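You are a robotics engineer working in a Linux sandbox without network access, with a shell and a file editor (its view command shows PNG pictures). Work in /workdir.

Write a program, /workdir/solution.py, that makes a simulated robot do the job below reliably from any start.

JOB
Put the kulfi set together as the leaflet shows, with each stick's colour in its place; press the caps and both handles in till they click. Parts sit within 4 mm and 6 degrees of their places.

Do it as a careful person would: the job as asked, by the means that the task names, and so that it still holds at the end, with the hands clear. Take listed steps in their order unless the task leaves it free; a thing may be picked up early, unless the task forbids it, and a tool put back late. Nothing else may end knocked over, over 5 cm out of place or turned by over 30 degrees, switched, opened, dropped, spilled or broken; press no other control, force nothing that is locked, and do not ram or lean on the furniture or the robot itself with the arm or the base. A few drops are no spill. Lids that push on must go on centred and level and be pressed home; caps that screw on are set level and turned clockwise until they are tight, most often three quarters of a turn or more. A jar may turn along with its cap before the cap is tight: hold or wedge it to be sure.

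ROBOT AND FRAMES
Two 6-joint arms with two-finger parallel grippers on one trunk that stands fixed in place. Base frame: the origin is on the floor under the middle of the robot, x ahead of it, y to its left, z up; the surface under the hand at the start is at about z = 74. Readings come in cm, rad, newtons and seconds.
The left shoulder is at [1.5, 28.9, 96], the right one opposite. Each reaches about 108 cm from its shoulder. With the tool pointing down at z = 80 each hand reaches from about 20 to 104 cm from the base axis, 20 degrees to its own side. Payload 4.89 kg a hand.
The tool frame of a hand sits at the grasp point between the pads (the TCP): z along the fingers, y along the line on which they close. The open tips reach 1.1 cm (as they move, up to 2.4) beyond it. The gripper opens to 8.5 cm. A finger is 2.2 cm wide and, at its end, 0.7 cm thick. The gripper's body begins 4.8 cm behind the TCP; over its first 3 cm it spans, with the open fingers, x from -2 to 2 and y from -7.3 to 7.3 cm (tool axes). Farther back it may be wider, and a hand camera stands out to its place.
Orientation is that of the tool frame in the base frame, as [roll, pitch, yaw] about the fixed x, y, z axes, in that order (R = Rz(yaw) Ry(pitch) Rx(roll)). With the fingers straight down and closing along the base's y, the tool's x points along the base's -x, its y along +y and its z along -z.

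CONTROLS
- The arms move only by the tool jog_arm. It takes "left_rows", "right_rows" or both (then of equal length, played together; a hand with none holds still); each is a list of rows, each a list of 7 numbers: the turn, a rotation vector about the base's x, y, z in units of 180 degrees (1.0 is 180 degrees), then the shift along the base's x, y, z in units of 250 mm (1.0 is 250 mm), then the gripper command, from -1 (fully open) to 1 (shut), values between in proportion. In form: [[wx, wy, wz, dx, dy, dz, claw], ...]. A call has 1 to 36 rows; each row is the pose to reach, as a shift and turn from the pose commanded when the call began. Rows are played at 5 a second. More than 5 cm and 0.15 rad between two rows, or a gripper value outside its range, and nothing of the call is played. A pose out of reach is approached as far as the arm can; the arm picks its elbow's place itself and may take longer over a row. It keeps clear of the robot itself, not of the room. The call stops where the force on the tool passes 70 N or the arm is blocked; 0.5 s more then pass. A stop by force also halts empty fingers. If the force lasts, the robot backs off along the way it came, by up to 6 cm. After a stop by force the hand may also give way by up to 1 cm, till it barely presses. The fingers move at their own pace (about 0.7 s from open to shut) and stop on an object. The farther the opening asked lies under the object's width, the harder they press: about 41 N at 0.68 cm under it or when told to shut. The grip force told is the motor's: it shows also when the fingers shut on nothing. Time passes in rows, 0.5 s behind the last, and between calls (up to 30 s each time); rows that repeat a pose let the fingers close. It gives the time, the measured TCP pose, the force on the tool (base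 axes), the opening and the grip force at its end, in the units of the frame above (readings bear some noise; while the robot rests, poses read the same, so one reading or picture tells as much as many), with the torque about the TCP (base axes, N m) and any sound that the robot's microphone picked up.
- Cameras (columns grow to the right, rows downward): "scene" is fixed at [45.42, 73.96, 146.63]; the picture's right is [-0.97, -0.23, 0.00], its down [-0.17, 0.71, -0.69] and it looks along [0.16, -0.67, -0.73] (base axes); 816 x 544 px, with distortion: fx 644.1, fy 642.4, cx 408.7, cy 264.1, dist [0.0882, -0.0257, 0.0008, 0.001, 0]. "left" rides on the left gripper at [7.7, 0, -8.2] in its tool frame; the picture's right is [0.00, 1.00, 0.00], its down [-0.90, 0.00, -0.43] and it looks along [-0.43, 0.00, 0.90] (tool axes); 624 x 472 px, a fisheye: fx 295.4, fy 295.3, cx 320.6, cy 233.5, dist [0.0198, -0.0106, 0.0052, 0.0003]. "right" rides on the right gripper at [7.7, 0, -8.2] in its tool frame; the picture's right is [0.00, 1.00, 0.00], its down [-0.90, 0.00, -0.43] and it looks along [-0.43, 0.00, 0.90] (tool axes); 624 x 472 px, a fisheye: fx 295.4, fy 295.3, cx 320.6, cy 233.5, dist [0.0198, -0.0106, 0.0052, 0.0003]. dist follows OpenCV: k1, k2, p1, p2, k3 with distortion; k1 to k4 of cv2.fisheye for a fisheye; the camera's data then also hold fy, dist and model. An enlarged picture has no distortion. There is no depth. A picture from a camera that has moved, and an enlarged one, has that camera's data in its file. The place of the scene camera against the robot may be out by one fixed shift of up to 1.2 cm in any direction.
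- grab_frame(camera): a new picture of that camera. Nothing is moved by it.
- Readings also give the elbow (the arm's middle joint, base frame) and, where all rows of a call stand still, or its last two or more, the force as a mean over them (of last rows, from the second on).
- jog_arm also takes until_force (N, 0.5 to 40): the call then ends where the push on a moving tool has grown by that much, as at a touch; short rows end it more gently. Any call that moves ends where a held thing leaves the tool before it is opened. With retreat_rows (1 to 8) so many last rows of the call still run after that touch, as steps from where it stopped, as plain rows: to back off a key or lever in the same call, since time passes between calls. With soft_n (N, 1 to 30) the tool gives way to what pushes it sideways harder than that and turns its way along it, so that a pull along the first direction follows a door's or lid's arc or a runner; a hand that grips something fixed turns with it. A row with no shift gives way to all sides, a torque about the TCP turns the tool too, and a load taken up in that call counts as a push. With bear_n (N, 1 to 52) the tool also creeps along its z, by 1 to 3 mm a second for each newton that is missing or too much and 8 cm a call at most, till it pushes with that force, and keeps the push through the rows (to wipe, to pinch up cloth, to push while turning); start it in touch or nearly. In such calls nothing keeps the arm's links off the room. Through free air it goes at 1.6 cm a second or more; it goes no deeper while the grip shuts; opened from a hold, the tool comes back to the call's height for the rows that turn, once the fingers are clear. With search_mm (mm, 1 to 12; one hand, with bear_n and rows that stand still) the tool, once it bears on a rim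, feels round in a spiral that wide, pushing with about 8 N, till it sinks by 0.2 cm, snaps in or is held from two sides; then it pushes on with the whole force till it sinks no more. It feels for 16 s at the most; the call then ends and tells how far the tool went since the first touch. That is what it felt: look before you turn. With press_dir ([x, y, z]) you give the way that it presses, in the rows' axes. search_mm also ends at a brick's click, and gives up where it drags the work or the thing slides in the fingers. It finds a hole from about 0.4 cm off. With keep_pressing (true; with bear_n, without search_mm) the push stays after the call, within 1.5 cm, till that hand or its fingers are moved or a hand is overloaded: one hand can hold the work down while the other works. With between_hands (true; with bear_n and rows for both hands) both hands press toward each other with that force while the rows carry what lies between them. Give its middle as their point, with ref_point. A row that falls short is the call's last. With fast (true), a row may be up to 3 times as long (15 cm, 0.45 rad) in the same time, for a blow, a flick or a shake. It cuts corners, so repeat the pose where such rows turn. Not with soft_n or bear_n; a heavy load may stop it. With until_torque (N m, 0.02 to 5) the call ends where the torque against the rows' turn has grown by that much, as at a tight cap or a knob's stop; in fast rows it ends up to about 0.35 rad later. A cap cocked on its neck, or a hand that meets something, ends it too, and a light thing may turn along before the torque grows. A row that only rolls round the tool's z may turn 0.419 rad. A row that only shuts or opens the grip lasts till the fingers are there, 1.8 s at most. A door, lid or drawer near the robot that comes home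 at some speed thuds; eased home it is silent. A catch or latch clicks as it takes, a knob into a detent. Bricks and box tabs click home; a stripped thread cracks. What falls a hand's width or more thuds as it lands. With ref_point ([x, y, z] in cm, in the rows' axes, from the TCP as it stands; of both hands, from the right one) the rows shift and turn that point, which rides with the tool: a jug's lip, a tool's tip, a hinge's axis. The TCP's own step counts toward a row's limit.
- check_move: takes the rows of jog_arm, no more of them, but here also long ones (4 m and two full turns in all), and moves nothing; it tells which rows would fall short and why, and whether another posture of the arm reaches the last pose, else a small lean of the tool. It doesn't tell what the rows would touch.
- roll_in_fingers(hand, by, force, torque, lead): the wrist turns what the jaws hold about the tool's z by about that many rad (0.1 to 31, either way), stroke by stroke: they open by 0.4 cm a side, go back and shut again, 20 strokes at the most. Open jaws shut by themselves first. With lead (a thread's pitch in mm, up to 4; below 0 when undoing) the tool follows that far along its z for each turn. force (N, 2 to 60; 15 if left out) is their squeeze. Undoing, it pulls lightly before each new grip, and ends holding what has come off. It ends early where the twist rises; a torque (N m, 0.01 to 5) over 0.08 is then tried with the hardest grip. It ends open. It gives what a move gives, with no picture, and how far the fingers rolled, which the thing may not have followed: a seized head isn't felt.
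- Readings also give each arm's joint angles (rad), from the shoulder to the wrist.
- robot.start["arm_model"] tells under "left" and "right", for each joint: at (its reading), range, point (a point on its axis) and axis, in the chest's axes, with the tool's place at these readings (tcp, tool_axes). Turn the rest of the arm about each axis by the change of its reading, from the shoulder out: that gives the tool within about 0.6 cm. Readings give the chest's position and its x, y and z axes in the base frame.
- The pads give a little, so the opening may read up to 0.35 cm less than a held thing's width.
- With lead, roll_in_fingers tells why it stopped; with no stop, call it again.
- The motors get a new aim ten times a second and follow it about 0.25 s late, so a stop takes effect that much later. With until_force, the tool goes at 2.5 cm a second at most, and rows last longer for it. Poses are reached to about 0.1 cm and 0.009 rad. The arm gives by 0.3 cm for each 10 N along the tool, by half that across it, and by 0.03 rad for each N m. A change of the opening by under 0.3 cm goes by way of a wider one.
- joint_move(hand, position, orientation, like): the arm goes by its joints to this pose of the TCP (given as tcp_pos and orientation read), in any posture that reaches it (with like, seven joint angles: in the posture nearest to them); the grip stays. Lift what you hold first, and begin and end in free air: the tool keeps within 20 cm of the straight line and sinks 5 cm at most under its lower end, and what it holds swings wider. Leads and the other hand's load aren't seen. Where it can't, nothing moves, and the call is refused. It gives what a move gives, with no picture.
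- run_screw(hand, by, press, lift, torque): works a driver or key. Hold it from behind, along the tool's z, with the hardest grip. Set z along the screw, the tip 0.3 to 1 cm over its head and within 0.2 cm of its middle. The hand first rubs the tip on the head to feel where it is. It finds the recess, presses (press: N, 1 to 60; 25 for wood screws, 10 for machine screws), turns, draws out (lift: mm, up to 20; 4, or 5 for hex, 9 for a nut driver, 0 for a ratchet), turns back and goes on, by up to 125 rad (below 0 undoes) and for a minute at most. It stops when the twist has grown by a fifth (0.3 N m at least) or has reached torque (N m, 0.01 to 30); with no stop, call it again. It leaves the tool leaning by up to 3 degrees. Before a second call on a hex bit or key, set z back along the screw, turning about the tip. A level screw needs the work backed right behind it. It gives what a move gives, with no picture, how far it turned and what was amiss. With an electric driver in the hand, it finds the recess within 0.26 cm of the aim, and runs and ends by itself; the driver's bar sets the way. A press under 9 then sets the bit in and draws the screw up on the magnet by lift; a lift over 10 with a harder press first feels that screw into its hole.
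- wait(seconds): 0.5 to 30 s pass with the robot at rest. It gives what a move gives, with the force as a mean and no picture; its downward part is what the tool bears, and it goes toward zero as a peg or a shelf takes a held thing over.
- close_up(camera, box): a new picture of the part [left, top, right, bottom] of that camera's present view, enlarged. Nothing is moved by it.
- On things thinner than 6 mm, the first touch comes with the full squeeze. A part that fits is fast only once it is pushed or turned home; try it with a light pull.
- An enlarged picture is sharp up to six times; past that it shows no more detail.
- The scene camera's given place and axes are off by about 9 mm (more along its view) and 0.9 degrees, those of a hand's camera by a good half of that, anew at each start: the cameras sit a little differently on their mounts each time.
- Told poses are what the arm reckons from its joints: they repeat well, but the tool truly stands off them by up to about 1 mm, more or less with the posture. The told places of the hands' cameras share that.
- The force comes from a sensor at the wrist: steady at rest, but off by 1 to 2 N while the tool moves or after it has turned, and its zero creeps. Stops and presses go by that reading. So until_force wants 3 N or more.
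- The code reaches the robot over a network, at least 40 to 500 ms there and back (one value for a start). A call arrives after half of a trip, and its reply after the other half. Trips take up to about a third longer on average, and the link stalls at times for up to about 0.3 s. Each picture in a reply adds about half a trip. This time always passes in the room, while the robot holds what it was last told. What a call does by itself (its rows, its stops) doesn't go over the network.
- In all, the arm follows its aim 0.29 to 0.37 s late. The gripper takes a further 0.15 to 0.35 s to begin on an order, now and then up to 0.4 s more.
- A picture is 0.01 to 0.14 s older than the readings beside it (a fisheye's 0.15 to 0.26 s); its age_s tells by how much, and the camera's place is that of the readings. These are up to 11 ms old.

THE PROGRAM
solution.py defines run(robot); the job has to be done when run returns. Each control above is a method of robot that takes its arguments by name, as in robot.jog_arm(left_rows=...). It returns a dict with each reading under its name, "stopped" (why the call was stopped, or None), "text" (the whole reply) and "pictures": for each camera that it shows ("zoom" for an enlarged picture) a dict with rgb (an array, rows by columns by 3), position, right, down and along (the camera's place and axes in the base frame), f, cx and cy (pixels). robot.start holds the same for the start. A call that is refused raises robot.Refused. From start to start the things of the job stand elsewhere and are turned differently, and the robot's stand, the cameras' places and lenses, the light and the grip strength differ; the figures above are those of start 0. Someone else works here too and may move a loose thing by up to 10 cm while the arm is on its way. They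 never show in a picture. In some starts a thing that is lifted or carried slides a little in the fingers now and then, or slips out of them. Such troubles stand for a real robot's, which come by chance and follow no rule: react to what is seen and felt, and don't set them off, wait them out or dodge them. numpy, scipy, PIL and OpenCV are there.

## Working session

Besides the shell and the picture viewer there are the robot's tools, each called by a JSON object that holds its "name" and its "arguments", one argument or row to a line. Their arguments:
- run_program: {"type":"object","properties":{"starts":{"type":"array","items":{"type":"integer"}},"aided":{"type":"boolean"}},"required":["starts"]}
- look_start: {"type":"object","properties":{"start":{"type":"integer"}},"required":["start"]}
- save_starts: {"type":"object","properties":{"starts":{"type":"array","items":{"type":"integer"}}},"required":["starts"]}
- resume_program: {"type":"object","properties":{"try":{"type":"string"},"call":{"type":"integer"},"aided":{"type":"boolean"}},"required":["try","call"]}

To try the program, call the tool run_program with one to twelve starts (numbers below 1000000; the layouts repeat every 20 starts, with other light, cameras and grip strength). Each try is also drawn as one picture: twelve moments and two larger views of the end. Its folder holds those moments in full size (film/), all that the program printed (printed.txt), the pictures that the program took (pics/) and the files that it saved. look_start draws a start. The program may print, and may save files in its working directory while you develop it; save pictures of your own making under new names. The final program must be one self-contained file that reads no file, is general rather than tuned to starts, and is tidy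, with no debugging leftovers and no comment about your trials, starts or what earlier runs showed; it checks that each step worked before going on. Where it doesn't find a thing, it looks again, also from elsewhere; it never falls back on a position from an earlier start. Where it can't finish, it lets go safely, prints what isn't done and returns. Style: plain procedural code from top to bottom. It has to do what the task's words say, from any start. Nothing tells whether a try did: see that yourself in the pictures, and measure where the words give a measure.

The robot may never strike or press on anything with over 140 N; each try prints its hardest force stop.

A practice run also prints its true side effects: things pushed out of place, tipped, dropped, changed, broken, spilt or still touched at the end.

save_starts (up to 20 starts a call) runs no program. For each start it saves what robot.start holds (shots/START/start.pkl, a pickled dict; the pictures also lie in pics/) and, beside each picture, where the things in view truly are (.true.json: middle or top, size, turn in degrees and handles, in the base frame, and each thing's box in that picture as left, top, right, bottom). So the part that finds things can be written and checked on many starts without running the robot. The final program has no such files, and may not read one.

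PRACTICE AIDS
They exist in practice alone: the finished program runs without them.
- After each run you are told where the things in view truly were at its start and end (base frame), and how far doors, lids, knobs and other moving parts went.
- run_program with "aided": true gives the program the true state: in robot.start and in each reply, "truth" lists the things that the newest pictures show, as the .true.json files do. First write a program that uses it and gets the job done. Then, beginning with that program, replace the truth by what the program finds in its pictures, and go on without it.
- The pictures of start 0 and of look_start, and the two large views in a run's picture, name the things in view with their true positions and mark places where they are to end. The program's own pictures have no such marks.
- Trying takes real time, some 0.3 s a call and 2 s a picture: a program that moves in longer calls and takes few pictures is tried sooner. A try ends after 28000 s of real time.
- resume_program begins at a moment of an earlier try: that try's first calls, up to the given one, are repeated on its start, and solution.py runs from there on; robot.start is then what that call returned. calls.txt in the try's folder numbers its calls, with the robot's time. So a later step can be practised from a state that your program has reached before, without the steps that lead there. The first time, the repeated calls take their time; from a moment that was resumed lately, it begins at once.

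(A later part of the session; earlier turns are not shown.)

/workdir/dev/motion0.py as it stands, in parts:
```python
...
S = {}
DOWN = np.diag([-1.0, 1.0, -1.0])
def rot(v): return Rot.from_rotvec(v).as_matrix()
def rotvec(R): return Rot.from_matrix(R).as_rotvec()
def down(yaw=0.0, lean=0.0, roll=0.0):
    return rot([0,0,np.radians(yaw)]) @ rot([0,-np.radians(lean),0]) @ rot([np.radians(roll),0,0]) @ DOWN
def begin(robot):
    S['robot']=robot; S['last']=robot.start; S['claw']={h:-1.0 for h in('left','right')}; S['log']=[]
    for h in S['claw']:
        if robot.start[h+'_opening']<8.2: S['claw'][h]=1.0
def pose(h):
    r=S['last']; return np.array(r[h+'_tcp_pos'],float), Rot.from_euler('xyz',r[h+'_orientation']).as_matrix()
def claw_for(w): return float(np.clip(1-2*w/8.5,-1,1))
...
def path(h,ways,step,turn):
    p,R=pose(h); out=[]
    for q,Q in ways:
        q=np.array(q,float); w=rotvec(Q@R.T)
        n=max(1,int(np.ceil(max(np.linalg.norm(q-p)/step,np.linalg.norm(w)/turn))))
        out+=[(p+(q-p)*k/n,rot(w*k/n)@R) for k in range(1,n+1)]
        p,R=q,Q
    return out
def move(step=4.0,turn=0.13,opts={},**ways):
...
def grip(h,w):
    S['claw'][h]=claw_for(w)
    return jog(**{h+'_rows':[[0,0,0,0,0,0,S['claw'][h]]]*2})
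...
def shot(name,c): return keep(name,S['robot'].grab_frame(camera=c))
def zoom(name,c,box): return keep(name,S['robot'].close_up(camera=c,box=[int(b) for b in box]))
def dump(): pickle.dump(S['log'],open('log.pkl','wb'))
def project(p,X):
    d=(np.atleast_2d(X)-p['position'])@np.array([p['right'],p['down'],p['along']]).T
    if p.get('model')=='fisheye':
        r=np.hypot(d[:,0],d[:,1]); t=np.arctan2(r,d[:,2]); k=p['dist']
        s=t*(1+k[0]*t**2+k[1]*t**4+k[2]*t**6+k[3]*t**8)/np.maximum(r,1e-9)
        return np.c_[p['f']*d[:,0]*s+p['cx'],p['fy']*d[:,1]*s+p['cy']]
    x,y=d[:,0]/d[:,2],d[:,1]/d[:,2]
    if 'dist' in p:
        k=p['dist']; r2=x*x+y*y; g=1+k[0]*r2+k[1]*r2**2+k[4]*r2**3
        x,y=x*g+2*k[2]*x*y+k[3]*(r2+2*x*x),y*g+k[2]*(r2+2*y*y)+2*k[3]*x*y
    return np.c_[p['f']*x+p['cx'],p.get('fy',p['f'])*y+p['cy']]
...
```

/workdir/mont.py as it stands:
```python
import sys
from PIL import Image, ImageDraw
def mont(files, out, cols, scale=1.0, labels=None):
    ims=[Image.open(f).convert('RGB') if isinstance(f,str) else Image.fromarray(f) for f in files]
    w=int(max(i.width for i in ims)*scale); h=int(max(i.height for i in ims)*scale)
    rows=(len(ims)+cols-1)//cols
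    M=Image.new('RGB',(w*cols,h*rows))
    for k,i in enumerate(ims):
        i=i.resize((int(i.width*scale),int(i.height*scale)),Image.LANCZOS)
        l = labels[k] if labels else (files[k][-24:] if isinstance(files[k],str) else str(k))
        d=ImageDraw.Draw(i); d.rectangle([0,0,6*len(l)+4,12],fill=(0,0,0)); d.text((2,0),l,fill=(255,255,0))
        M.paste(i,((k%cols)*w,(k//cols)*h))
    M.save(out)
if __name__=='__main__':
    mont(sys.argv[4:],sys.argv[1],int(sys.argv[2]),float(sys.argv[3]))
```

```bash
cd /workdir; d=$(ls -d runs/* | tail -1); cat $d/printed.txt; cd $d; python3 ../../mont.py ../../v/a.png 3 1 st0.png st2.png st3.png tr0.png tr2.png mo0.png mo2.png leaf.png leaf_f.png
```

```text
st0 5.2 [-0.01  0.05  0.  ] [-0.001 -0.003  0.002] [0.428, 0.81, 0.0, 0.763, 1.175, 1.4, 0.391]
st1 10.4 [ 0.11 -0.08  0.  ] [-0.001  0.002  0.004] [0.553, 0.398, 0.0, 1.491, 1.888, 1.571, 0.55]
st2 15.2 [-0.01  0.03  0.1 ] [ 0.005  0.004 -0.002] [0.703, 0.264, 0.0, 1.888, 2.423, 1.789, 0.675]
st3 21.4 [-0.1   0.01 -0.06] [ 0.002 -0.007 -0.   ] [0.447, 0.379, 0.0, 1.524, 1.906, 1.573, -0.777]
st4 29.6 [ 0.06 -0.01  0.  ] [-0.002 -0.001 -0.002] [0.593, 0.559, 0.0, 1.248, 1.806, 1.573, 1.817]
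  [35.9] stopped: None ['right hand out of reach, approached as far as the arm can: row 11 (row 11: joint 6 at its end (1 is at the shoulder); short by 0.0 cm and 0.087 rad)']
  [37.1] stopped: None ['right hand out of reach, approached as far as the arm can: row 1 (row 1: joint 6 at its end (1 is at the shoulder); short by 0.3 cm and 0.122 rad)']
st5 37.1 [-1.74  3.34 -0.35] [-0.074  0.092  1.322] [0.553, 0.489, 0.0, 1.375, 1.96, 1.634, 3.06]
  [41.4] stopped: None ['right hand out of reach, approached as far as the arm can: row 1 (row 1: joint 6 at its end (1 is at the shoulder); short by 0.1 cm and 0.122 rad)']
st6 41.4 [-0.37  0.42 -0.43] [0.138 0.32  2.521] [0.548, 0.485, 0.0, 1.381, 1.965, 1.625, 3.056]
tr0 51.5 [ 0.    0.05 -0.03] [-0.001 -0.     0.004] [0.012, 0.311, 0.0, 1.44, 1.314, 1.569, 0.007]
tr1 57.0 [ 0.04 -0.02 -0.02] [-0.002  0.002  0.001] [0.023, -0.429, 0.0, 2.363, 2.192, 1.578, 0.019]
tr2 63.4 [-0.03  0.02  0.02] [-0.    -0.006 -0.001] [-0.321, -0.112, 0.0, 2.026, 1.894, 1.398, -1.719]
tr3 72.9 [ 0.04  0.01 -0.07] [ 0.    -0.001 -0.003] [0.155, -0.002, 0.0, 1.88, 1.878, 1.573, 1.379]
mo0 78.2 [-0.04 -0.02 -0.02] [ 0.003 -0.003 -0.001] [-0.084, 0.377, 0.0, 1.349, 1.295, 1.609, -0.075]
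mo1 83.8 [ 0.1   0.08 -0.  ] [-0.008 -0.    -0.003] [-0.18, -0.375, 0.0, 2.332, 2.213, 1.517, -0.173]
mo2 90.2 [-0.02 -0.09  0.05] [ 0.002 -0.003 -0.002] [-0.414, 0.0, 0.0, 1.916, 1.878, 1.401, -1.815]
mo3 99.6 [0.03 0.08 0.04] [0.003 0.003 0.007] [0.023, 0.038, 0.0, 1.836, 1.871, 1.574, 1.251]
leaf 108.3 [-0.02  0.03 -0.01] [-0.001  0.007 -0.003] [0.421, 0.243, 0.0, 1.606, 2.353, 1.693, 0.218]
```

View /workdir/v/a.png

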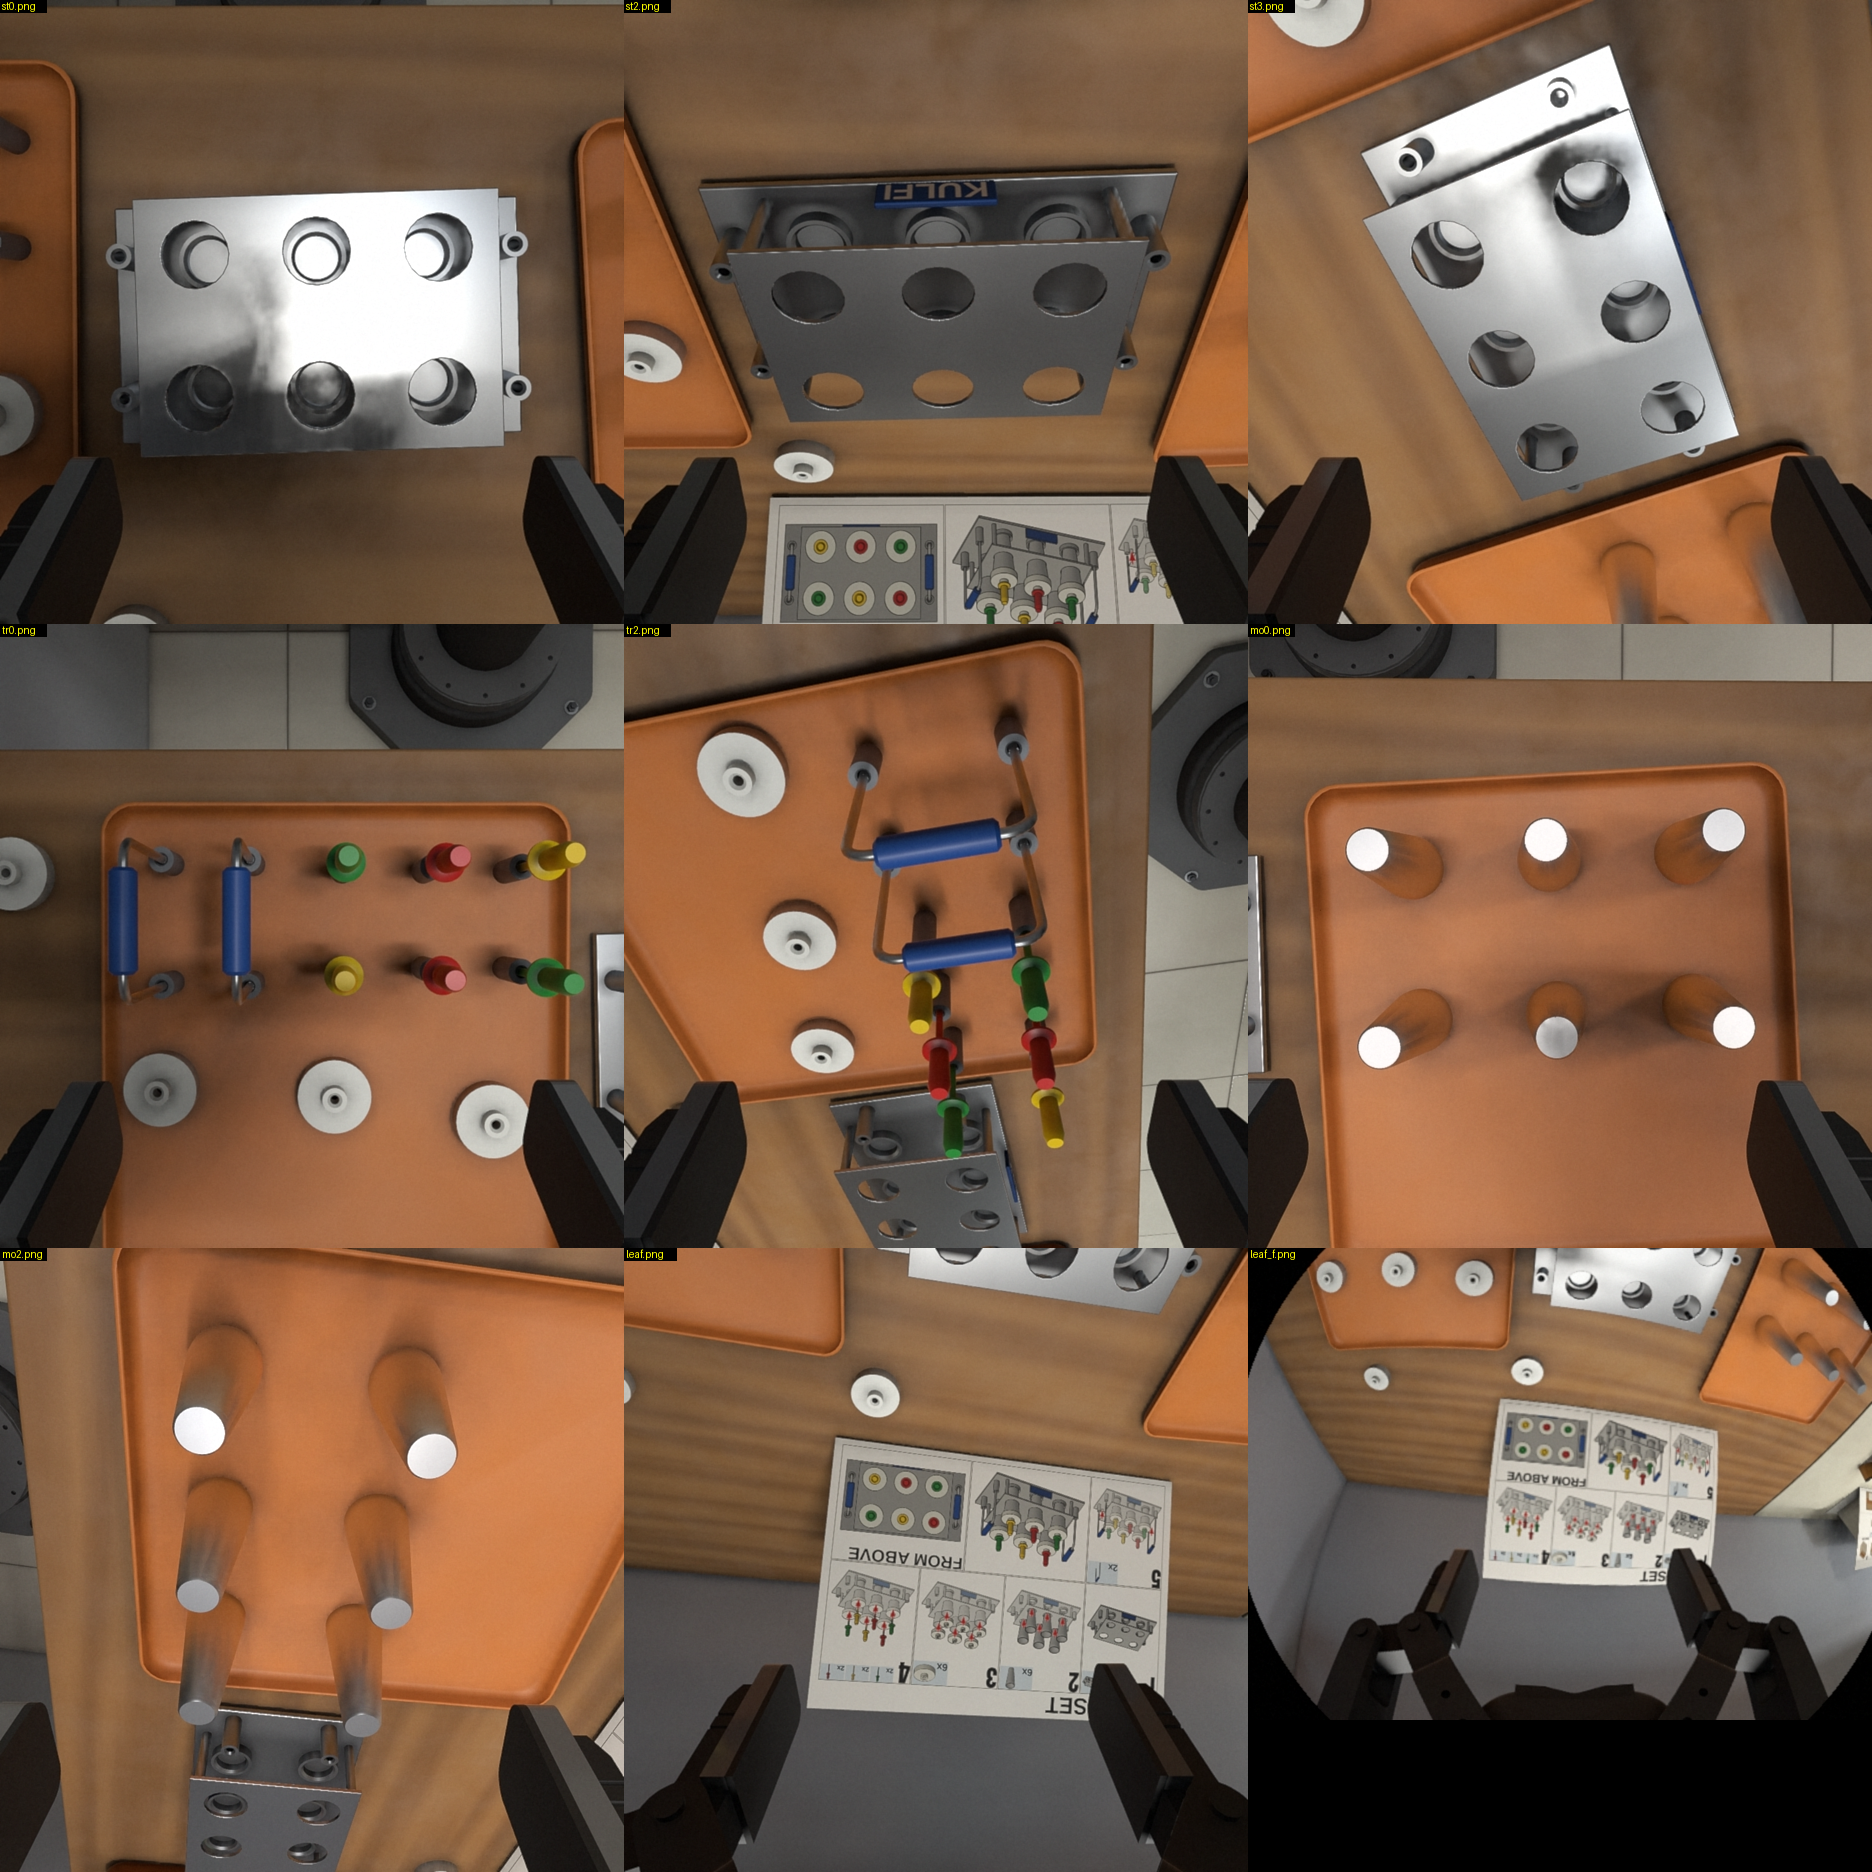

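```bash
cd /workdir; cat > dev/fit0.py <<'E'
import sys; sys.path.insert(0,'/workdir/dev')
from motion0 import *
from scipy.optimize import least_squares
from scipy.ndimage import map_coordinates, gaussian_filter
def fixed(p,m):
    A=np.array([p['right'],p['down'],p['along']]).T
    q=dict(p); q['position']=p['position']+A@m[:3]; B=A@rot(m[3:]); q['right'],q['down'],q['along']=B.T; return q
def circle(c,r,n=36):
    a=np.arange(n)*2*np.pi/n; u=np.c_[np.cos(a),np.sin(a),0*a]; t=np.c_[-np.sin(a),np.cos(a),0*a]
    return np.array(c)+r*u,t
def line(a,b,n=20):
    a,b=np.array(a,float),np.array(b,float); s=np.linspace(.05,.95,n)[:,None]
    return a+(b-a)*s,np.tile((b-a)/np.linalg.norm(b-a),(n,1))
def cat(l): return np.vstack([x[0] for x in l]),np.vstack([x[1] for x in l])
def edges(p,img,P,T,reach):
    u=project(p,P); t=project(p,P+0.01*T)-u; t/=np.linalg.norm(t,axis=1)[:,None]; n=np.c_[t[:,1],-t[:,0]]
    s=np.arange(-reach-1,reach+1.01,0.5)
    X=u[:,None]+s[None,:,None]*n[:,None]
    v=np.stack([map_coordinates(img[...,c],[X[...,1],X[...,0]],order=1,mode='nearest') for c in range(3)],-1)
    g=np.linalg.norm(v[:,2:]-v[:,:-2],axis=-1); s=s[1:-1]
    k=np.clip((g*np.exp(-0.5*(s/reach/1.2)**2)).argmax(1),1,len(s)-2); i=np.arange(len(k))
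    a,b,c=g[i,k-1],g[i,k],g[i,k+1]; d=np.clip(0.5*(a-c)/(a-2*b+c-1e-9),-1,1)*0.5
    ok=(b>4)&(u[:,0]>5)&(u[:,1]>5)&(u[:,0]<img.shape[1]-5)&(u[:,1]<img.shape[0]-5)
    return u+(s[k]+d)[:,None]*n,n,ok
def fit(views,model,x0,reaches,free=None,scale=0.5):
    x=np.array(x0,float); free=np.arange(len(x)) if free is None else np.array(free)
    imgs=[cv2.GaussianBlur(v['rgb'].astype(np.float32),(0,0),0.7) for v in views]
    for reach in reaches:
        P,T=model(x[6:]); E=[edges(fixed(v,x[:6]),im,P,T,reach) for v,im in zip(views,imgs)]
        def res(y):
            z=x.copy(); z[free]=y; P,T=model(z[6:])
            return np.concatenate([(((project(fixed(v,z[:6]),P)-e)*n).sum(1))[ok] for v,(e,n,ok) in zip(views,E)])
        r=least_squares(res,x[free],loss='cauchy',f_scale=max(scale,reach/5),x_scale='jac',max_nfev=15); x[free]=r.x
    print('median res',np.median(abs(r.fun)))
    return x
def draw(p,P,col=(0,255,0),img=None,k=1):
    im=(p['rgb'] if img is None else img).copy()
    if img is None and k!=1: im=cv2.resize(im,None,fx=k,fy=k,interpolation=cv2.INTER_CUBIC)
    for u in (project(p,P)+0.5)*k-0.5: cv2.circle(im,(int(round(u[0])),int(round(u[1]))),1,col,-1)
    return im
E
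cat > dev/m1.py <<'E'
from fit0 import *
np.set_printoptions(precision=3,suppress=True,linewidth=150)
L={l['name']:l for l in pickle.load(open('/workdir/runs/003_start0/log.pkl','rb'))}
V=[L[f'st{k}']['pic'] for k in range(7)]
def model(q):
    x,y,yaw,z,a,b,r,hx,hy,sx,sy,sz,sr=q
    l=[circle([i*a,j*b,z],r) for i in(-1,0,1) for j in(-1,1)]
    C=[[hx,hy,z],[-hx,hy,z],[-hx,-hy,z],[hx,-hy,z]]
    l+=[line(C[i],C[(i+1)%4]) for i in range(4)]
    l+=[circle([i*sx,j*sy,sz],sr,16) for i in(-1,1) for j in(-1,1)]
    P,T=cat(l); R=rot([0,0,yaw]); return P@R.T+[x,y,0],T@R.T
x0=[0]*6+[59.1,2.9,np.radians(-88),79.6,6.6,3.8,1.85,9.9,7.0,11.1,4.0,78,0.7]
x=fit(V,model,x0,[14,10,8],free=[0,1,2,3,4,5,6,7,8,10,11,12,13,14])
x=fit(V,model,x,[8,6,4,3,2,2]); print(x[:6],x[6:]); np.save('/workdir/dev/mr0.npy',x[:6])
import mont
mont.mont([draw(fixed(V[k],x[:6]),model(x[6:])[0]) for k in(0,2,3)],'/workdir/v/a.png',3)
E
cp mont.py dev/; cd dev; python3 m1.py
```

```text
median res 0.5266882715969393
median res 0.3069030191213906
[-0.091 -0.697 -0.59  -0.003 -0.006  0.004] [58.936  2.793 -1.541 79.463  6.398  3.798  1.788  9.565  6.766 11.004  4.003 77.728  0.43 ]
```

View /workdir/v/a.png

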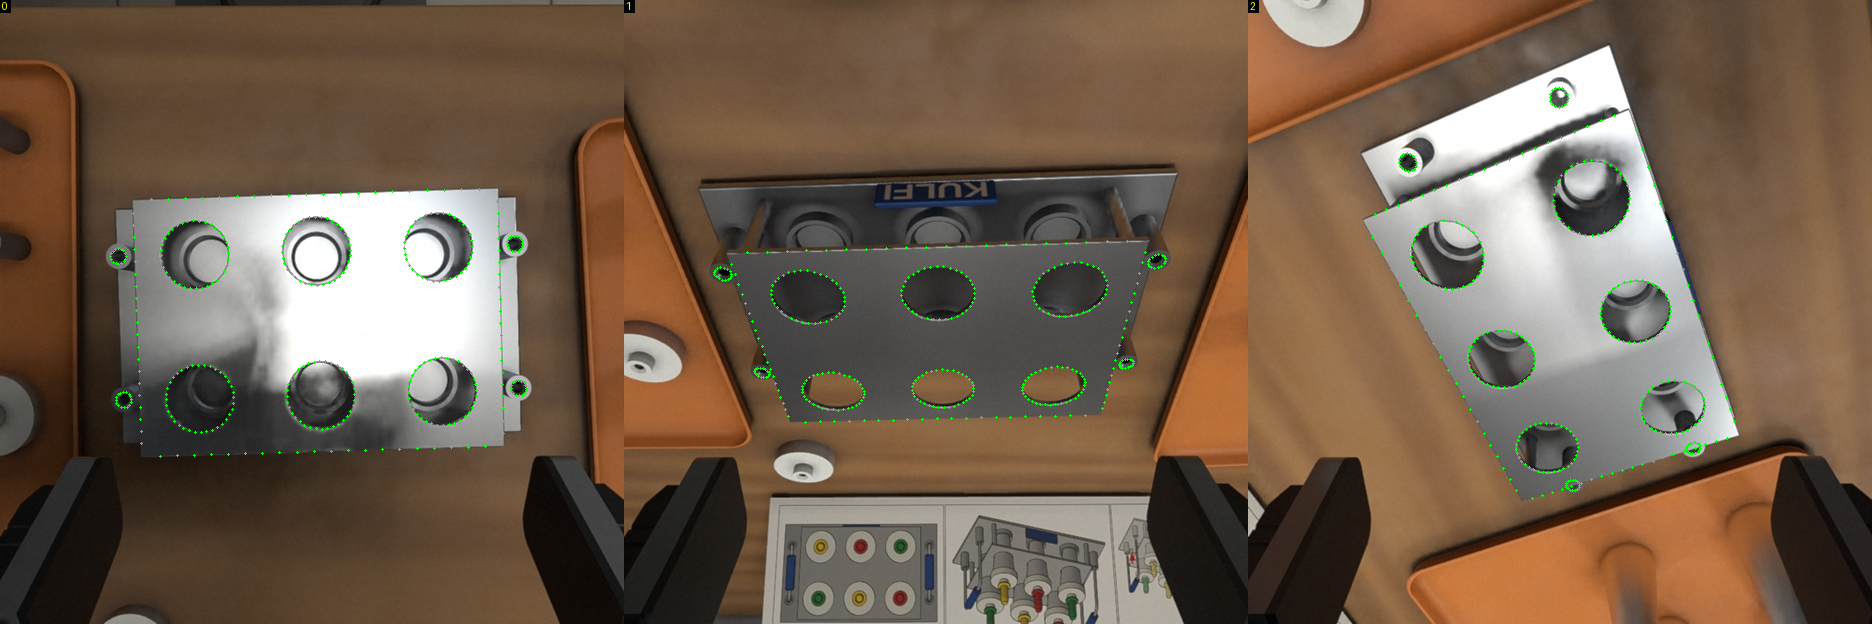

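```bash
cd /workdir; cat > dev/m2.py <<'E'
from fit0 import *
import mont
np.set_printoptions(precision=3,suppress=True,linewidth=150)
L={l['name']:l for l in pickle.load(open('/workdir/runs/003_start0/log.pkl','rb'))}
m=np.load('mr0.npy')
V=[L[f'tr{k}']['pic'] for k in range(4)]
def model(q):
    x,y,z,r,z2,r2,r3=q
    return cat([circle([x,y,z],r),circle([x,y,z2],r2,16),circle([x,y,z2],r3,16)])
x=fit(V,model,[*m,63.0,-27.1,75.7,2.45,76.3,0.75,0.45],[4,3,2,2],free=range(6,13)); print('cap',x[6:]); capP=model(x[6:])[0]
def model2(q):
    x,y,z,r,z2,r2=q
    return cat([circle([x,y,z],r,20),circle([x,y,z2],r2,20)])
SP=[]
for c in [(54.6,-21.1),(48.1,-15.4),(48.2,-26.5),(54.7,-15.4),(48.2,-21.0),(54.6,-26.6)]:
    x=fit(V,model2,[*m,c[0]-.1,c[1]-.1,84.9,0.48,82,1.1],[5,3,2,2],free=range(6,12)); print('stick',c,x[6:]); SP.append(model2(x[6:])[0])
def model3(q):
    x,y,z,r,hl,x2,sp,zs,rs,rw=q
    l=[circle([x+s*sp,y,zs],rs,20) for s in(-1,1)]
    l+=[line([x-hl,y+s*r,z],[x+hl,y+s*r,z],10) for s in (-1,1)]
    return cat(l)
def tri(obs):
    def res(X): return np.concatenate([project(fixed(V[k],m),X)[0]-u for k,u in obs])
    r=least_squares(res,[50,-30,80]); return r.x,r.fun
print(tri([(0,(246,859-624)),(2,(1023-624,843-624))]))
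print(tri([(0,(247,985-624)),(2,(886-624,864-624))]))
print(tri([(0,(166,859-624)),(2,(1013-624,746-624))]))
print(tri([(0,(166,985-624)),(2,(863-624,773-624))]))
print('grip ends',tri([(0,(236,868-624)),(2,(1014-624,944-624))]),tri([(0,(236,975-624)),(2,(905-624,956-624))]))
print('grip ends',tri([(0,(123,868-624)),(2,(1000-624,834-624))]),tri([(0,(123,975-624)),(2,(874-624,852-624))]))
VM=[L[f'mo{k}']['pic'] for k in range(4)]
C=np.array([(51.2, 42.9), (51.8, 33.9), (52.3, 24.9), (61.2, 43.5), (61.8, 34.5), (62.3, 25.5)])
def model4(q): return cat([circle([q[2+2*i],q[3+2*i],q[0]],q[1],24) for i in range(6)])
x=fit(VM,model4,[0]*6+[83.6,1.2,*C.ravel()],[14,10],free=range(6)); x=fit(VM,model4,x,[6,4,3,2,2]); print(x); np.save('ml0.npy',x[:6])
mont.mont([draw(fixed(V[k],m),np.vstack([capP]+SP),k=2)[200:1100,100:1248] for k in(1,2)],'/workdir/v/a.png',2,0.85)
E
cd dev; python3 m2.py
```

```text
median res 0.3747589103877588
cap [ 62.961 -27.11   75.483   2.441  76.08    0.445   0.277]
median res 0.48925678231836334
stick (54.6, -21.1) [ 54.411 -21.286  84.893   0.51   81.524   1.115]
median res 0.3432386463940429
stick (48.1, -15.4) [ 48.029 -15.409  84.937   0.507  81.487   1.106]
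median res 0.3869309868373
stick (48.2, -26.5) [ 48.167 -26.663  84.935   0.501  81.465   1.119]
median res 0.404535960576795
stick (54.7, -15.4) [ 54.552 -15.422  84.915   0.5    81.466   1.102]
median res 0.40431074143855134
stick (48.2, -21.0) [ 48.194 -21.11   84.928   0.502  81.481   1.141]
median res 0.3904084389477175
stick (54.6, -26.6) [ 54.449 -26.813  84.917   0.506  81.519   1.116]
(array([ 47.496, -32.726,  77.448]), array([-0.064,  0.707,  0.638, -0.006]))
(array([ 55.45 , -32.698,  77.245]), array([-0.186,  1.114,  1.042, -0.082]))
(array([ 47.401, -37.986,  76.563]), array([-0.082,  0.854,  0.701, -0.009]))
(array([ 55.526, -38.003,  76.59 ]), array([-0.199,  1.132,  0.965, -0.083]))
grip ends (array([ 48.926, -32.145,  85.984]), array([-0.039,  0.404,  0.382, -0.005])) (array([ 54.064, -32.176,  85.74 ]), array([ 0.094, -0.581, -0.565,  0.041]))
grip ends (array([ 48.9  , -37.653,  85.866]), array([-0.009,  0.083,  0.07 , -0.001])) (array([ 54.127, -37.713,  85.742]), array([-0.081,  0.466,  0.401, -0.034]))
median res 2.4538569140385746
median res 0.13069856591566176
[ 0.593 -0.462  1.639 -0.003  0.002 -0.004 83.519  1.022 51.348 42.479 51.873 33.795 52.394 25.108 61.    43.058 61.521 34.369 62.043 25.685]
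```

View /workdir/v/a.png

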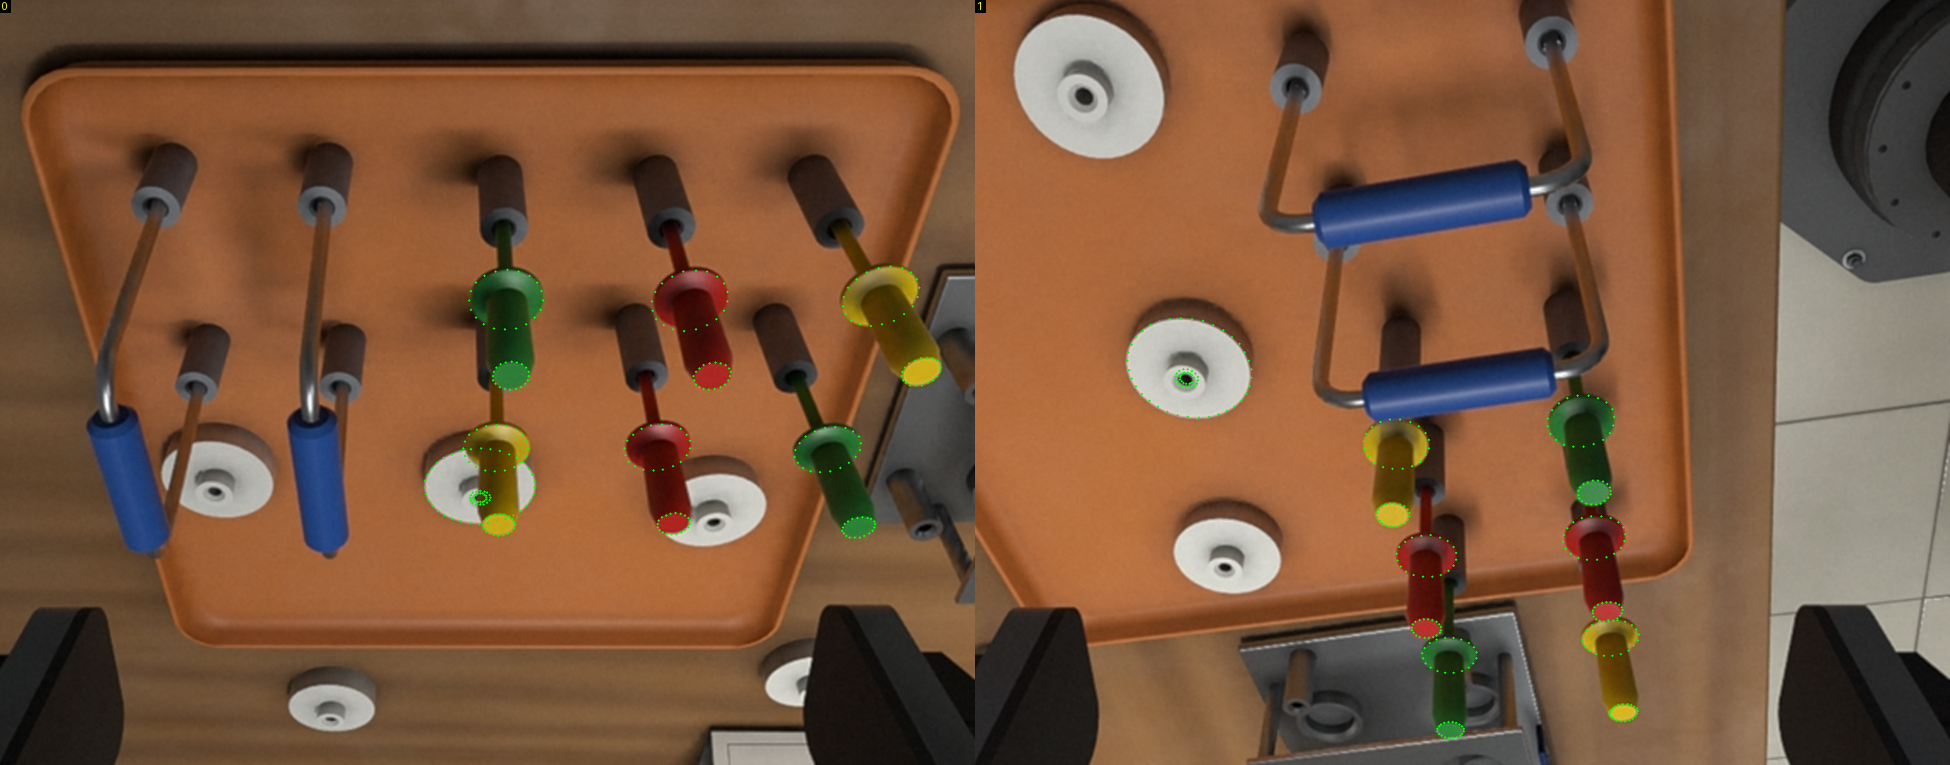

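```bash
cd /workdir; cat > dev/kin.py <<'E'
import numpy as np, pickle, cv2
from motion0 import rot, rotvec, down, DOWN
M=pickle.load(open('/workdir/shots/0/start.pkl','rb'))['arm_model']
def fk(h,q):
    m=M[h]; R=np.eye(3); t=np.array([0,0,96.0]); A=[];P=[]
    for a,p,d in zip(m['axis'],m['point'],np.array(q)-m['at']):
        a=np.array(a,float);p=np.array(p,float); A.append(R@a); P.append(R@p+t)
        Q=cv2.Rodrigues(a*d)[0]; t=t+R@(p-Q@p); R=R@Q
    p=R@m['tcp']+t; A=np.array(A);P=np.array(P)
    return p,R@np.array(m['tool_axes']).T,np.vstack([np.cross(A,p-P).T/30,A.T]),P
def ik(h,p,R,q):
    q=np.array(q,float)
    for _ in range(60):
        a,B,J,_P=fk(h,q); e=np.r_[(p-a)/30,rotvec(R@B.T)]
        if np.linalg.norm(e)<1e-3: break
        d=J.T@np.linalg.solve(J@J.T+1e-3*np.eye(6),e); q+=d*min(1,0.3/abs(d).max())
    return q,np.linalg.norm(e)
def frame(z,x):
    z=np.array(z,float);z/=np.linalg.norm(z); x=np.array(x,float); x=x-z*(x@z); x/=np.linalg.norm(x); return np.c_[x,np.cross(z,x),z]
if __name__=='__main__':
    np.set_printoptions(precision=2,suppress=True,linewidth=150)
    for H in ([50,0,96],[60,10,96],[50,20,96],[70,0,96]):
      for psi in(-35,-20,0,20,35):
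        a=np.array([np.sin(np.radians(psi)),-np.cos(np.radians(psi)),0]); out=[]
        for h,z,x,p0 in(('left',a,np.cross(a,[0,0,1]),[57,34,96]),('right',-a,[0,0,1],[60,0,96])):
            q,_=ik(h,np.array(p0,float),DOWN,M[h]['at']); R=frame(z,x); w=rotvec(R@DOWN.T); p=np.array(H)-3.5*z; mx=0
            for s in np.linspace(0,1,16)[1:]:
                q2,e=ik(h,p0+(p-p0)*s,rot(w*s)@DOWN,q); mx=max(mx,abs(q2-q).max()); q=q2
            out+=[q[[0,1,3,4,5,6]],round(mx,2),round(e,3),fk(h,q)[3][4].round()]
        print(H,psi,*out)
E
cd dev; python3 kin.py
```

```text
[50, 0, 96] -35 [ 0.1   0.74  1.41  0.58  0.51 -1.57] 0.21 0.0 [ 67.  35. 106.] [0.2  0.81 2.32 4.7  0.81 3.14] 0.4 0.001 [ 37. -35.  86.]
[50, 0, 96] -20 [ 0.05  0.6   1.66  0.69  0.3  -1.57] 0.32 0.001 [ 60.  39. 106.] [0.07 0.82 2.21 4.6  0.42 3.14] 0.57 0.001 [ 41. -39.  86.]
[50, 0, 96] 0 [ 0.02  0.42  1.98  0.87 -0.02 -1.53] 1.57 0.001 [ 50.  40. 106.] [ 0.02  0.42  1.98  0.87 -0.02  0.04] 1.13 0.001 [ 50. -40. 106.]
[50, 0, 96] 20 [0.07 0.82 2.21 4.6  0.42 1.57] 0.44 0.001 [41. 39. 86.] [0.05 0.6  1.66 0.69 0.3  0.  ] 0.23 0.0 [ 60. -39. 106.]
[50, 0, 96] 35 [0.2  0.81 2.32 4.7  0.81 1.57] 0.35 0.0 [37. 35. 86.] [0.1  0.74 1.41 0.58 0.51 0.  ] 0.15 0.0 [ 67. -35. 106.]
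[60, 10, 96] -35 [-0.06  0.91  1.09  0.42  0.67 -1.57] 0.18 0.0 [ 75.  45. 106.] [0.37 0.89 1.91 4.37 0.98 3.14] 0.34 0.0 [ 49. -25.  86.]
[60, 10, 96] -20 [-0.12  0.76  1.38  0.56  0.47 -1.57] 0.23 0.0 [ 68.  49. 106.] [0.26 0.92 1.8  4.29 0.61 3.14] 0.42 0.0 [ 54. -28.  86.]
[60, 10, 96] 0 [-0.17  0.57  1.72  0.72  0.17 -1.57] 0.53 0.0 [ 58.  50. 106.] [0.19 1.01 1.55 4.13 0.19 3.14] 0.85 0.0 [ 62. -30.  86.]
[60, 10, 96] 20 [-0.17  0.86  2.01  4.44  0.18  1.57] 0.68 0.0 [48. 49. 86.] [0.19 0.86 1.18 0.47 0.16 0.  ] 0.43 0.0 [ 72. -29. 106.]
[60, 10, 96] 35 [-0.11  0.83  2.17  4.57  0.5   1.57] 0.37 0.001 [43. 45. 86.] [0.22 1.05 0.8  0.28 0.39 0.  ] 0.23 0.0 [ 79. -25. 106.]
[50, 20, 96] -35 [-0.24  0.68  1.52  0.63  0.85 -1.57] 0.12 0.0 [ 63.  55. 106.] [0.67 0.89 1.9  4.36 1.28 3.14] 0.32 0.0 [ 42. -13.  86.]
[50, 20, 96] -20 [-0.33  0.56  1.74  0.73  0.68 -1.57] 0.15 0.0 [ 55.  58. 106.] [0.53 0.9  1.86 4.33 0.88 3.14] 0.36 0.0 [ 47. -17.  86.]
[50, 20, 96] 0 [-0.44  0.39  2.02  0.84  0.44 -1.57] 0.22 0.0 [ 45.  59. 106.] [0.42 0.97 1.66 4.2  0.42 3.14] 0.54 0.0 [ 55. -19.  86.]
[50, 20, 96] 20 [-0.51  0.21  2.3   0.94  0.16 -1.57] 0.49 0.0 [ 34.  57. 106.] [ 0.38  0.77  1.36  0.58 -0.03  0.02] 1.28 0.001 [ 64. -18. 106.]
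[50, 20, 96] 35 [-0.52  0.83  2.48  4.88  0.09  1.57] 1.22 0.0 [28. 54. 86.] [0.39 0.94 1.03 0.4  0.22 0.  ] 0.36 0.0 [ 71. -14. 106.]
[70, 0, 96] -35 [ 0.07  1.42  0.05 -0.1   0.54 -1.57] 0.56 0.001 [ 87.  35. 106.] [0.12 0.92 1.79 4.29 0.73 3.14] 0.37 0.001 [ 56. -35.  86.]
[70, 0, 96] -20 [ 0.03  1.04  0.84  0.3   0.31 -1.57] 0.4 0.0 [ 80.  39. 106.] [0.05 0.98 1.63 4.18 0.4  3.14] 0.52 0.001 [ 61. -39.  86.]
[70, 0, 96] 0 [ 0.01  0.71  1.52  1.24 -0.01 -0.99] 1.01 0.008 [ 65.  41. 104.] [ 0.01  0.78  1.33  0.61 -0.01  0.06] 1.05 0.001 [ 70. -40. 106.]
[70, 0, 96] 20 [0.05 0.98 1.63 4.18 0.4  1.57] 0.34 0.0 [61. 39. 86.] [0.03 1.04 0.84 0.3  0.31 0.  ] 0.27 0.0 [ 80. -39. 106.]
[70, 0, 96] 35 [0.12 0.92 1.79 4.29 0.73 1.57] 0.26 0.0 [56. 35. 86.] [ 0.07  1.42  0.06 -0.09  0.54  0.  ] 0.3 0.001 [ 87. -35. 106.]
```

```bash
cd /workdir; cat dev/motion0.py > solution.py; cat >> solution.py <<'E'
def frame(z,x):
    z=np.array(z,float);z/=np.linalg.norm(z); x=np.array(x,float); x=x-z*(x@z); x/=np.linalg.norm(x); return np.c_[x,np.cross(z,x),z]
def say(n,h):
    r=S['last']; print(n,r['time_s'],r[h+'_tcp_pos'],'F',r[h+'_ft_force'],'T',r[h+'_torque'],'open',r[h+'_opening'],r[h+'_grasp_force'])
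def slow(h,p,R,step,**o): return move(step=step,opts=o,**{h:[(p,R)]})
def run(robot):
    begin(robot)
    up=np.array([0,0,1.0])
    a=np.array([np.sin(np.radians(35)),-np.cos(np.radians(35)),0]); H=np.array([50,0,102.0])
    RL=frame(a,np.cross(a,up)); RR=frame(-a,up)
    st=np.array([58.94,2.79,0]); Rs=rot([0,0,-1.541])
    m=np.array([52.3,24.9,83.6])
    S['claw']['left']=claw_for(5)
    move(left=[(m+8*up,down())],right=[([55,-20,105],down())])
    slow('left',m-1.2*up,down(),2); grip('left',1.5); say('pick','left'); shot('pick','left')
    move(left=[(m+12*up,down()),(H-4*a,RL)],right=[(H+14*a,RR)]); say('ho','left')
    shot('ho_l','left'); shot('ho_r','right'); shot('ho_s','scene')
    grip('right',6)
    slow('right',H+3.5*a,RR,2); say('ho','right'); shot('ho2_r','right'); shot('ho2_l','left')
    grip('right',3.3); say('ho','right'); say('ho','left')
    grip('left',5); say('ho','right'); shot('ho3_r','right')
    move(left=[(H-14*a,RL)]); shot('ho4_l','left')
    hole=st+Rs@[0,-3.8,79.6]; R=down(-88)
    move(left=[([50,30,105],down())],right=[(hole+[0,0,11],R)])
    shot('ins0','right'); zoom('ins0z','right',[220,180,420,380]); zoom('ins0s','scene',[330,100,500,320])
    slow('right',hole+[0,0,2.5],R,0.5,until_force=4); say('ins','right')
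    grip('right',5); shot('ins1','right'); slow('right',hole+[0,0,12],R,3)
    zoom('ins1z','right',[220,180,420,380])
    c=np.array([62.96,-27.11,74.4])
    grip('right',6.5)
    move(right=[(c+[0,0,18],down(-88)),(c+[0,0,8],down(-88))])
    slow('right',c+[0,0,0.5],down(-88),0.5,until_force=4); say('tips touch','right')
    slow('right',pose('right')[0]+[0,0,0.75],down(-88),0.5); say('up','right')
    grip('right',4.0); say('cap','right'); shot('cap0','right')
    z=pose('right')[0][2]-74.4
    move(right=[(c+[0,0,18],R),(hole+[0,0,12],R),(hole+[0,0,5+z],R)]); shot('cap1','right'); zoom('cap1z','right',[220,200,420,400]); zoom('cap1s','scene',[380,150,490,260])
    slow('right',hole+[0,0,2.0+z],R,0.2,until_force=5); say('cap touch','right'); zoom('cap2z','right',[220,200,420,400])
    for f in (5,5,5,5,5,5):
        slow('right',pose('right')[0]-[0,0,0.15],R,0.1); say('press','right')
    zoom('cap3s','scene',[380,150,490,260])
    grip('right',5.8); slow('right',hole+[0,0,12],R,3); zoom('cap4z','right',[220,180,420,380])
    dump()
E
```

```text
(no output)
```

{"name": "run_program", "arguments": {
  "starts": [0],
  "aided": true
}}

```text
start 0: the program ran to its end; ended at 86 s after 48 calls; force stops 0; side effects: none; picture: runs/004_start0/film.png
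truly, at the start (base frame, cm): kulfi stand middle [59.1, 2.9, 76.8], turned -88.0 degrees; kulfi mould middle [51.2, 42.9, 79.0], turned -87.0 degrees; kulfi stick middle [54.6, -21.1, 79.7], turned -90.0 degrees; kulfi mould middle [51.8, 33.9, 79.0], turned -87.0 degrees; kulfi stick middle [48.1, -15.4, 79.7], turned -90.0 degrees; kulfi mould middle [52.3, 24.9, 79.0], turned -87.0 degrees; kulfi stick middle [48.2, -26.5, 79.7], turned -90.0 degrees; kulfi mould middle [61.2, 43.5, 79.0], turned -87.0 degrees; kulfi stick middle [54.7, -15.4, 79.7], turned -90.0 degrees; kulfi mould middle [61.8, 34.5, 79.0], turned -87.0 degrees; kulfi stick middle [48.2, -21.0, 79.7], turned -90.0 degrees; kulfi mould middle [62.3, 25.5, 79.0], turned -87.0 degrees; kulfi stick middle [54.6, -26.6, 79.7], turned -90.0 degrees; mould cap middle [82.1, -35.1, 75.0], turned -26.0 degrees; mould cap middle [63.1, -27.0, 75.4], turned -90.0 degrees; mould cap middle [62.7, -38.6, 75.4], turned 14.0 degrees
truly, at the end (base frame, cm): kulfi stand middle [59.1, 2.9, 76.8], turned -88.0 degrees; kulfi mould middle [51.2, 42.9, 79.0], turned -87.0 degrees; kulfi stick middle [54.6, -21.1, 79.7], turned -90.0 degrees; kulfi mould middle [51.8, 33.9, 79.0], turned -87.0 degrees; kulfi stick middle [48.1, -15.4, 79.7], turned -90.0 degrees; kulfi mould middle [55.2, 2.8, 79.4], turned 88.0 degrees; kulfi stick middle [48.2, -26.5, 79.7], turned -90.0 degrees; kulfi mould middle [61.2, 43.5, 79.0], turned -87.0 degrees; kulfi stick middle [54.6, -15.4, 79.7], turned -90.0 degrees; kulfi mould middle [61.8, 34.5, 79.0], turned -87.0 degrees; kulfi stick middle [48.2, -21.0, 79.7], turned -90.0 degrees; kulfi mould middle [62.3, 25.5, 79.0], turned -87.0 degrees; kulfi stick middle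 [54.6, -26.6, 79.7], turned -90.0 degrees; mould cap middle [82.1, -35.1, 75.0], turned -26.0 degrees; mould cap middle [55.2, 2.8, 84.2], turned -90.0 degrees; mould cap middle [62.7, -38.6, 75.4], turned 14.0 degrees
] T [0.03, -0.07, 0.01] open 2.95 40.7
ho 13.0 [47.75, 3.27, 101.92] F [1.3, 0.1, 3.9] T [0.58, 0.32, -0.14] open 2.95 40.8
ho 19.7 [52.07, -2.86, 102.04] F [-0.6, -0.3, 3.1] T [-0.44, -0.26, -0.07] open 6.05 0.0
ho 24.2 [52.09, -2.88, 102.04] F [-0.3, -0.1, 3.3] T [-0.34, -0.29, -0.06] open 4.03 31.7
ho 24.2 [47.75, 3.28, 101.92] F [0.7, 0.2, 4.1] T [0.49, 0.33, -0.1] open 2.95 40.7
ho 26.0 [52.08, -2.87, 102.04] F [-0.5, -0.3, 3.5] T [-0.48, -0.3, -0.07] open 4.03 31.5
  [40.5] stopped: stopped in row 17 (right hand): the force on the tool changed by as much as was asked; the commanded pose now lies on the row's line, as far along as the tool got ["stopped in row 17 (right hand): the force on the tool changed by as much as was asked; the commanded pose now lies on the row's line, as far along as the tool got"]
ins 40.5 [55.18, 2.75, 83.39] F [1.9, 1.3, 0.9] T [-0.01, -0.02, -0.01] open 4.0 32.0
  [55.9] stopped: stopped in row 16 (right hand): the force on the tool changed by as much as was asked; the commanded pose now lies on the row's line, as far along as the tool got ["stopped in row 16 (right hand): the force on the tool changed by as much as was asked; the commanded pose now lies on the row's line, as far along as the tool got"]
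tips touch 55.9 [63.09, -27.13, 76.37] F [1.2, 0.6, 4.3] T [-0.07, 0.03, 0.0] open 5.54 0.1
up 57.3 [62.93, -27.13, 76.83] F [0.2, 0.0, -1.0] T [-0.01, 0.03, -0.02] open 6.48 0.1
cap 59.7 [62.92, -27.12, 76.85] F [-0.1, 0.4, -0.1] T [-0.04, 0.0, 0.0] open 4.82 39.7
  [70.2] stopped: stopped in row 10 (right hand): the force on the tool changed by as much as was asked; the commanded pose now lies on the row's line, as far along as the tool got ['heard: snap', "stopped in row 10 (right hand): the force on the tool changed by as much as was asked; the commanded pose now lies on the row's line, as far along as the tool got"]
cap touch 70.2 [55.2, 2.62, 85.65] F [0.1, -0.4, 1.0] T [0.02, 0.03, 0.0] open 4.82 39.7
press 72.6 [55.2, 2.68, 85.66] F [-0.1, -0.6, 4.1] T [0.14, 0.12, 0.0] open 4.82 40.4
press 74.0 [55.22, 2.68, 85.66] F [1.4, -0.5, 6.6] T [0.09, 0.0, 0.0] open 4.82 40.1
press 75.4 [55.2, 2.69, 85.65] F [1.1, -0.6, 8.5] T [0.09, -0.02, 0.0] open 4.82 40.6
press 76.8 [55.21, 2.7, 85.64] F [0.0, -1.4, 12.8] T [0.03, 0.02, -0.01] open 4.82 40.8
press 78.2 [55.23, 2.73, 85.63] F [-0.1, -0.1, 15.1] T [0.16, 0.03, -0.01] open 4.82 41.0
press 79.7 [55.26, 2.7, 85.62] F [-0.8, -0.3, 19.3] T [0.15, 0.07, -0.01] open 4.82 40.4
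```

```bash
cd /workdir; d=$(ls -d runs/* | tail -1); cd $d; python3 ../../mont.py ../../v/a.png 4 0.75 pick.png ho_l.png ho_r.png ho_s.png ho2_r.png ho4_l.png ins0z.png ins1z.png cap0.png cap1z.png cap3s.png cap4z.png
```

```text
(no output)
```

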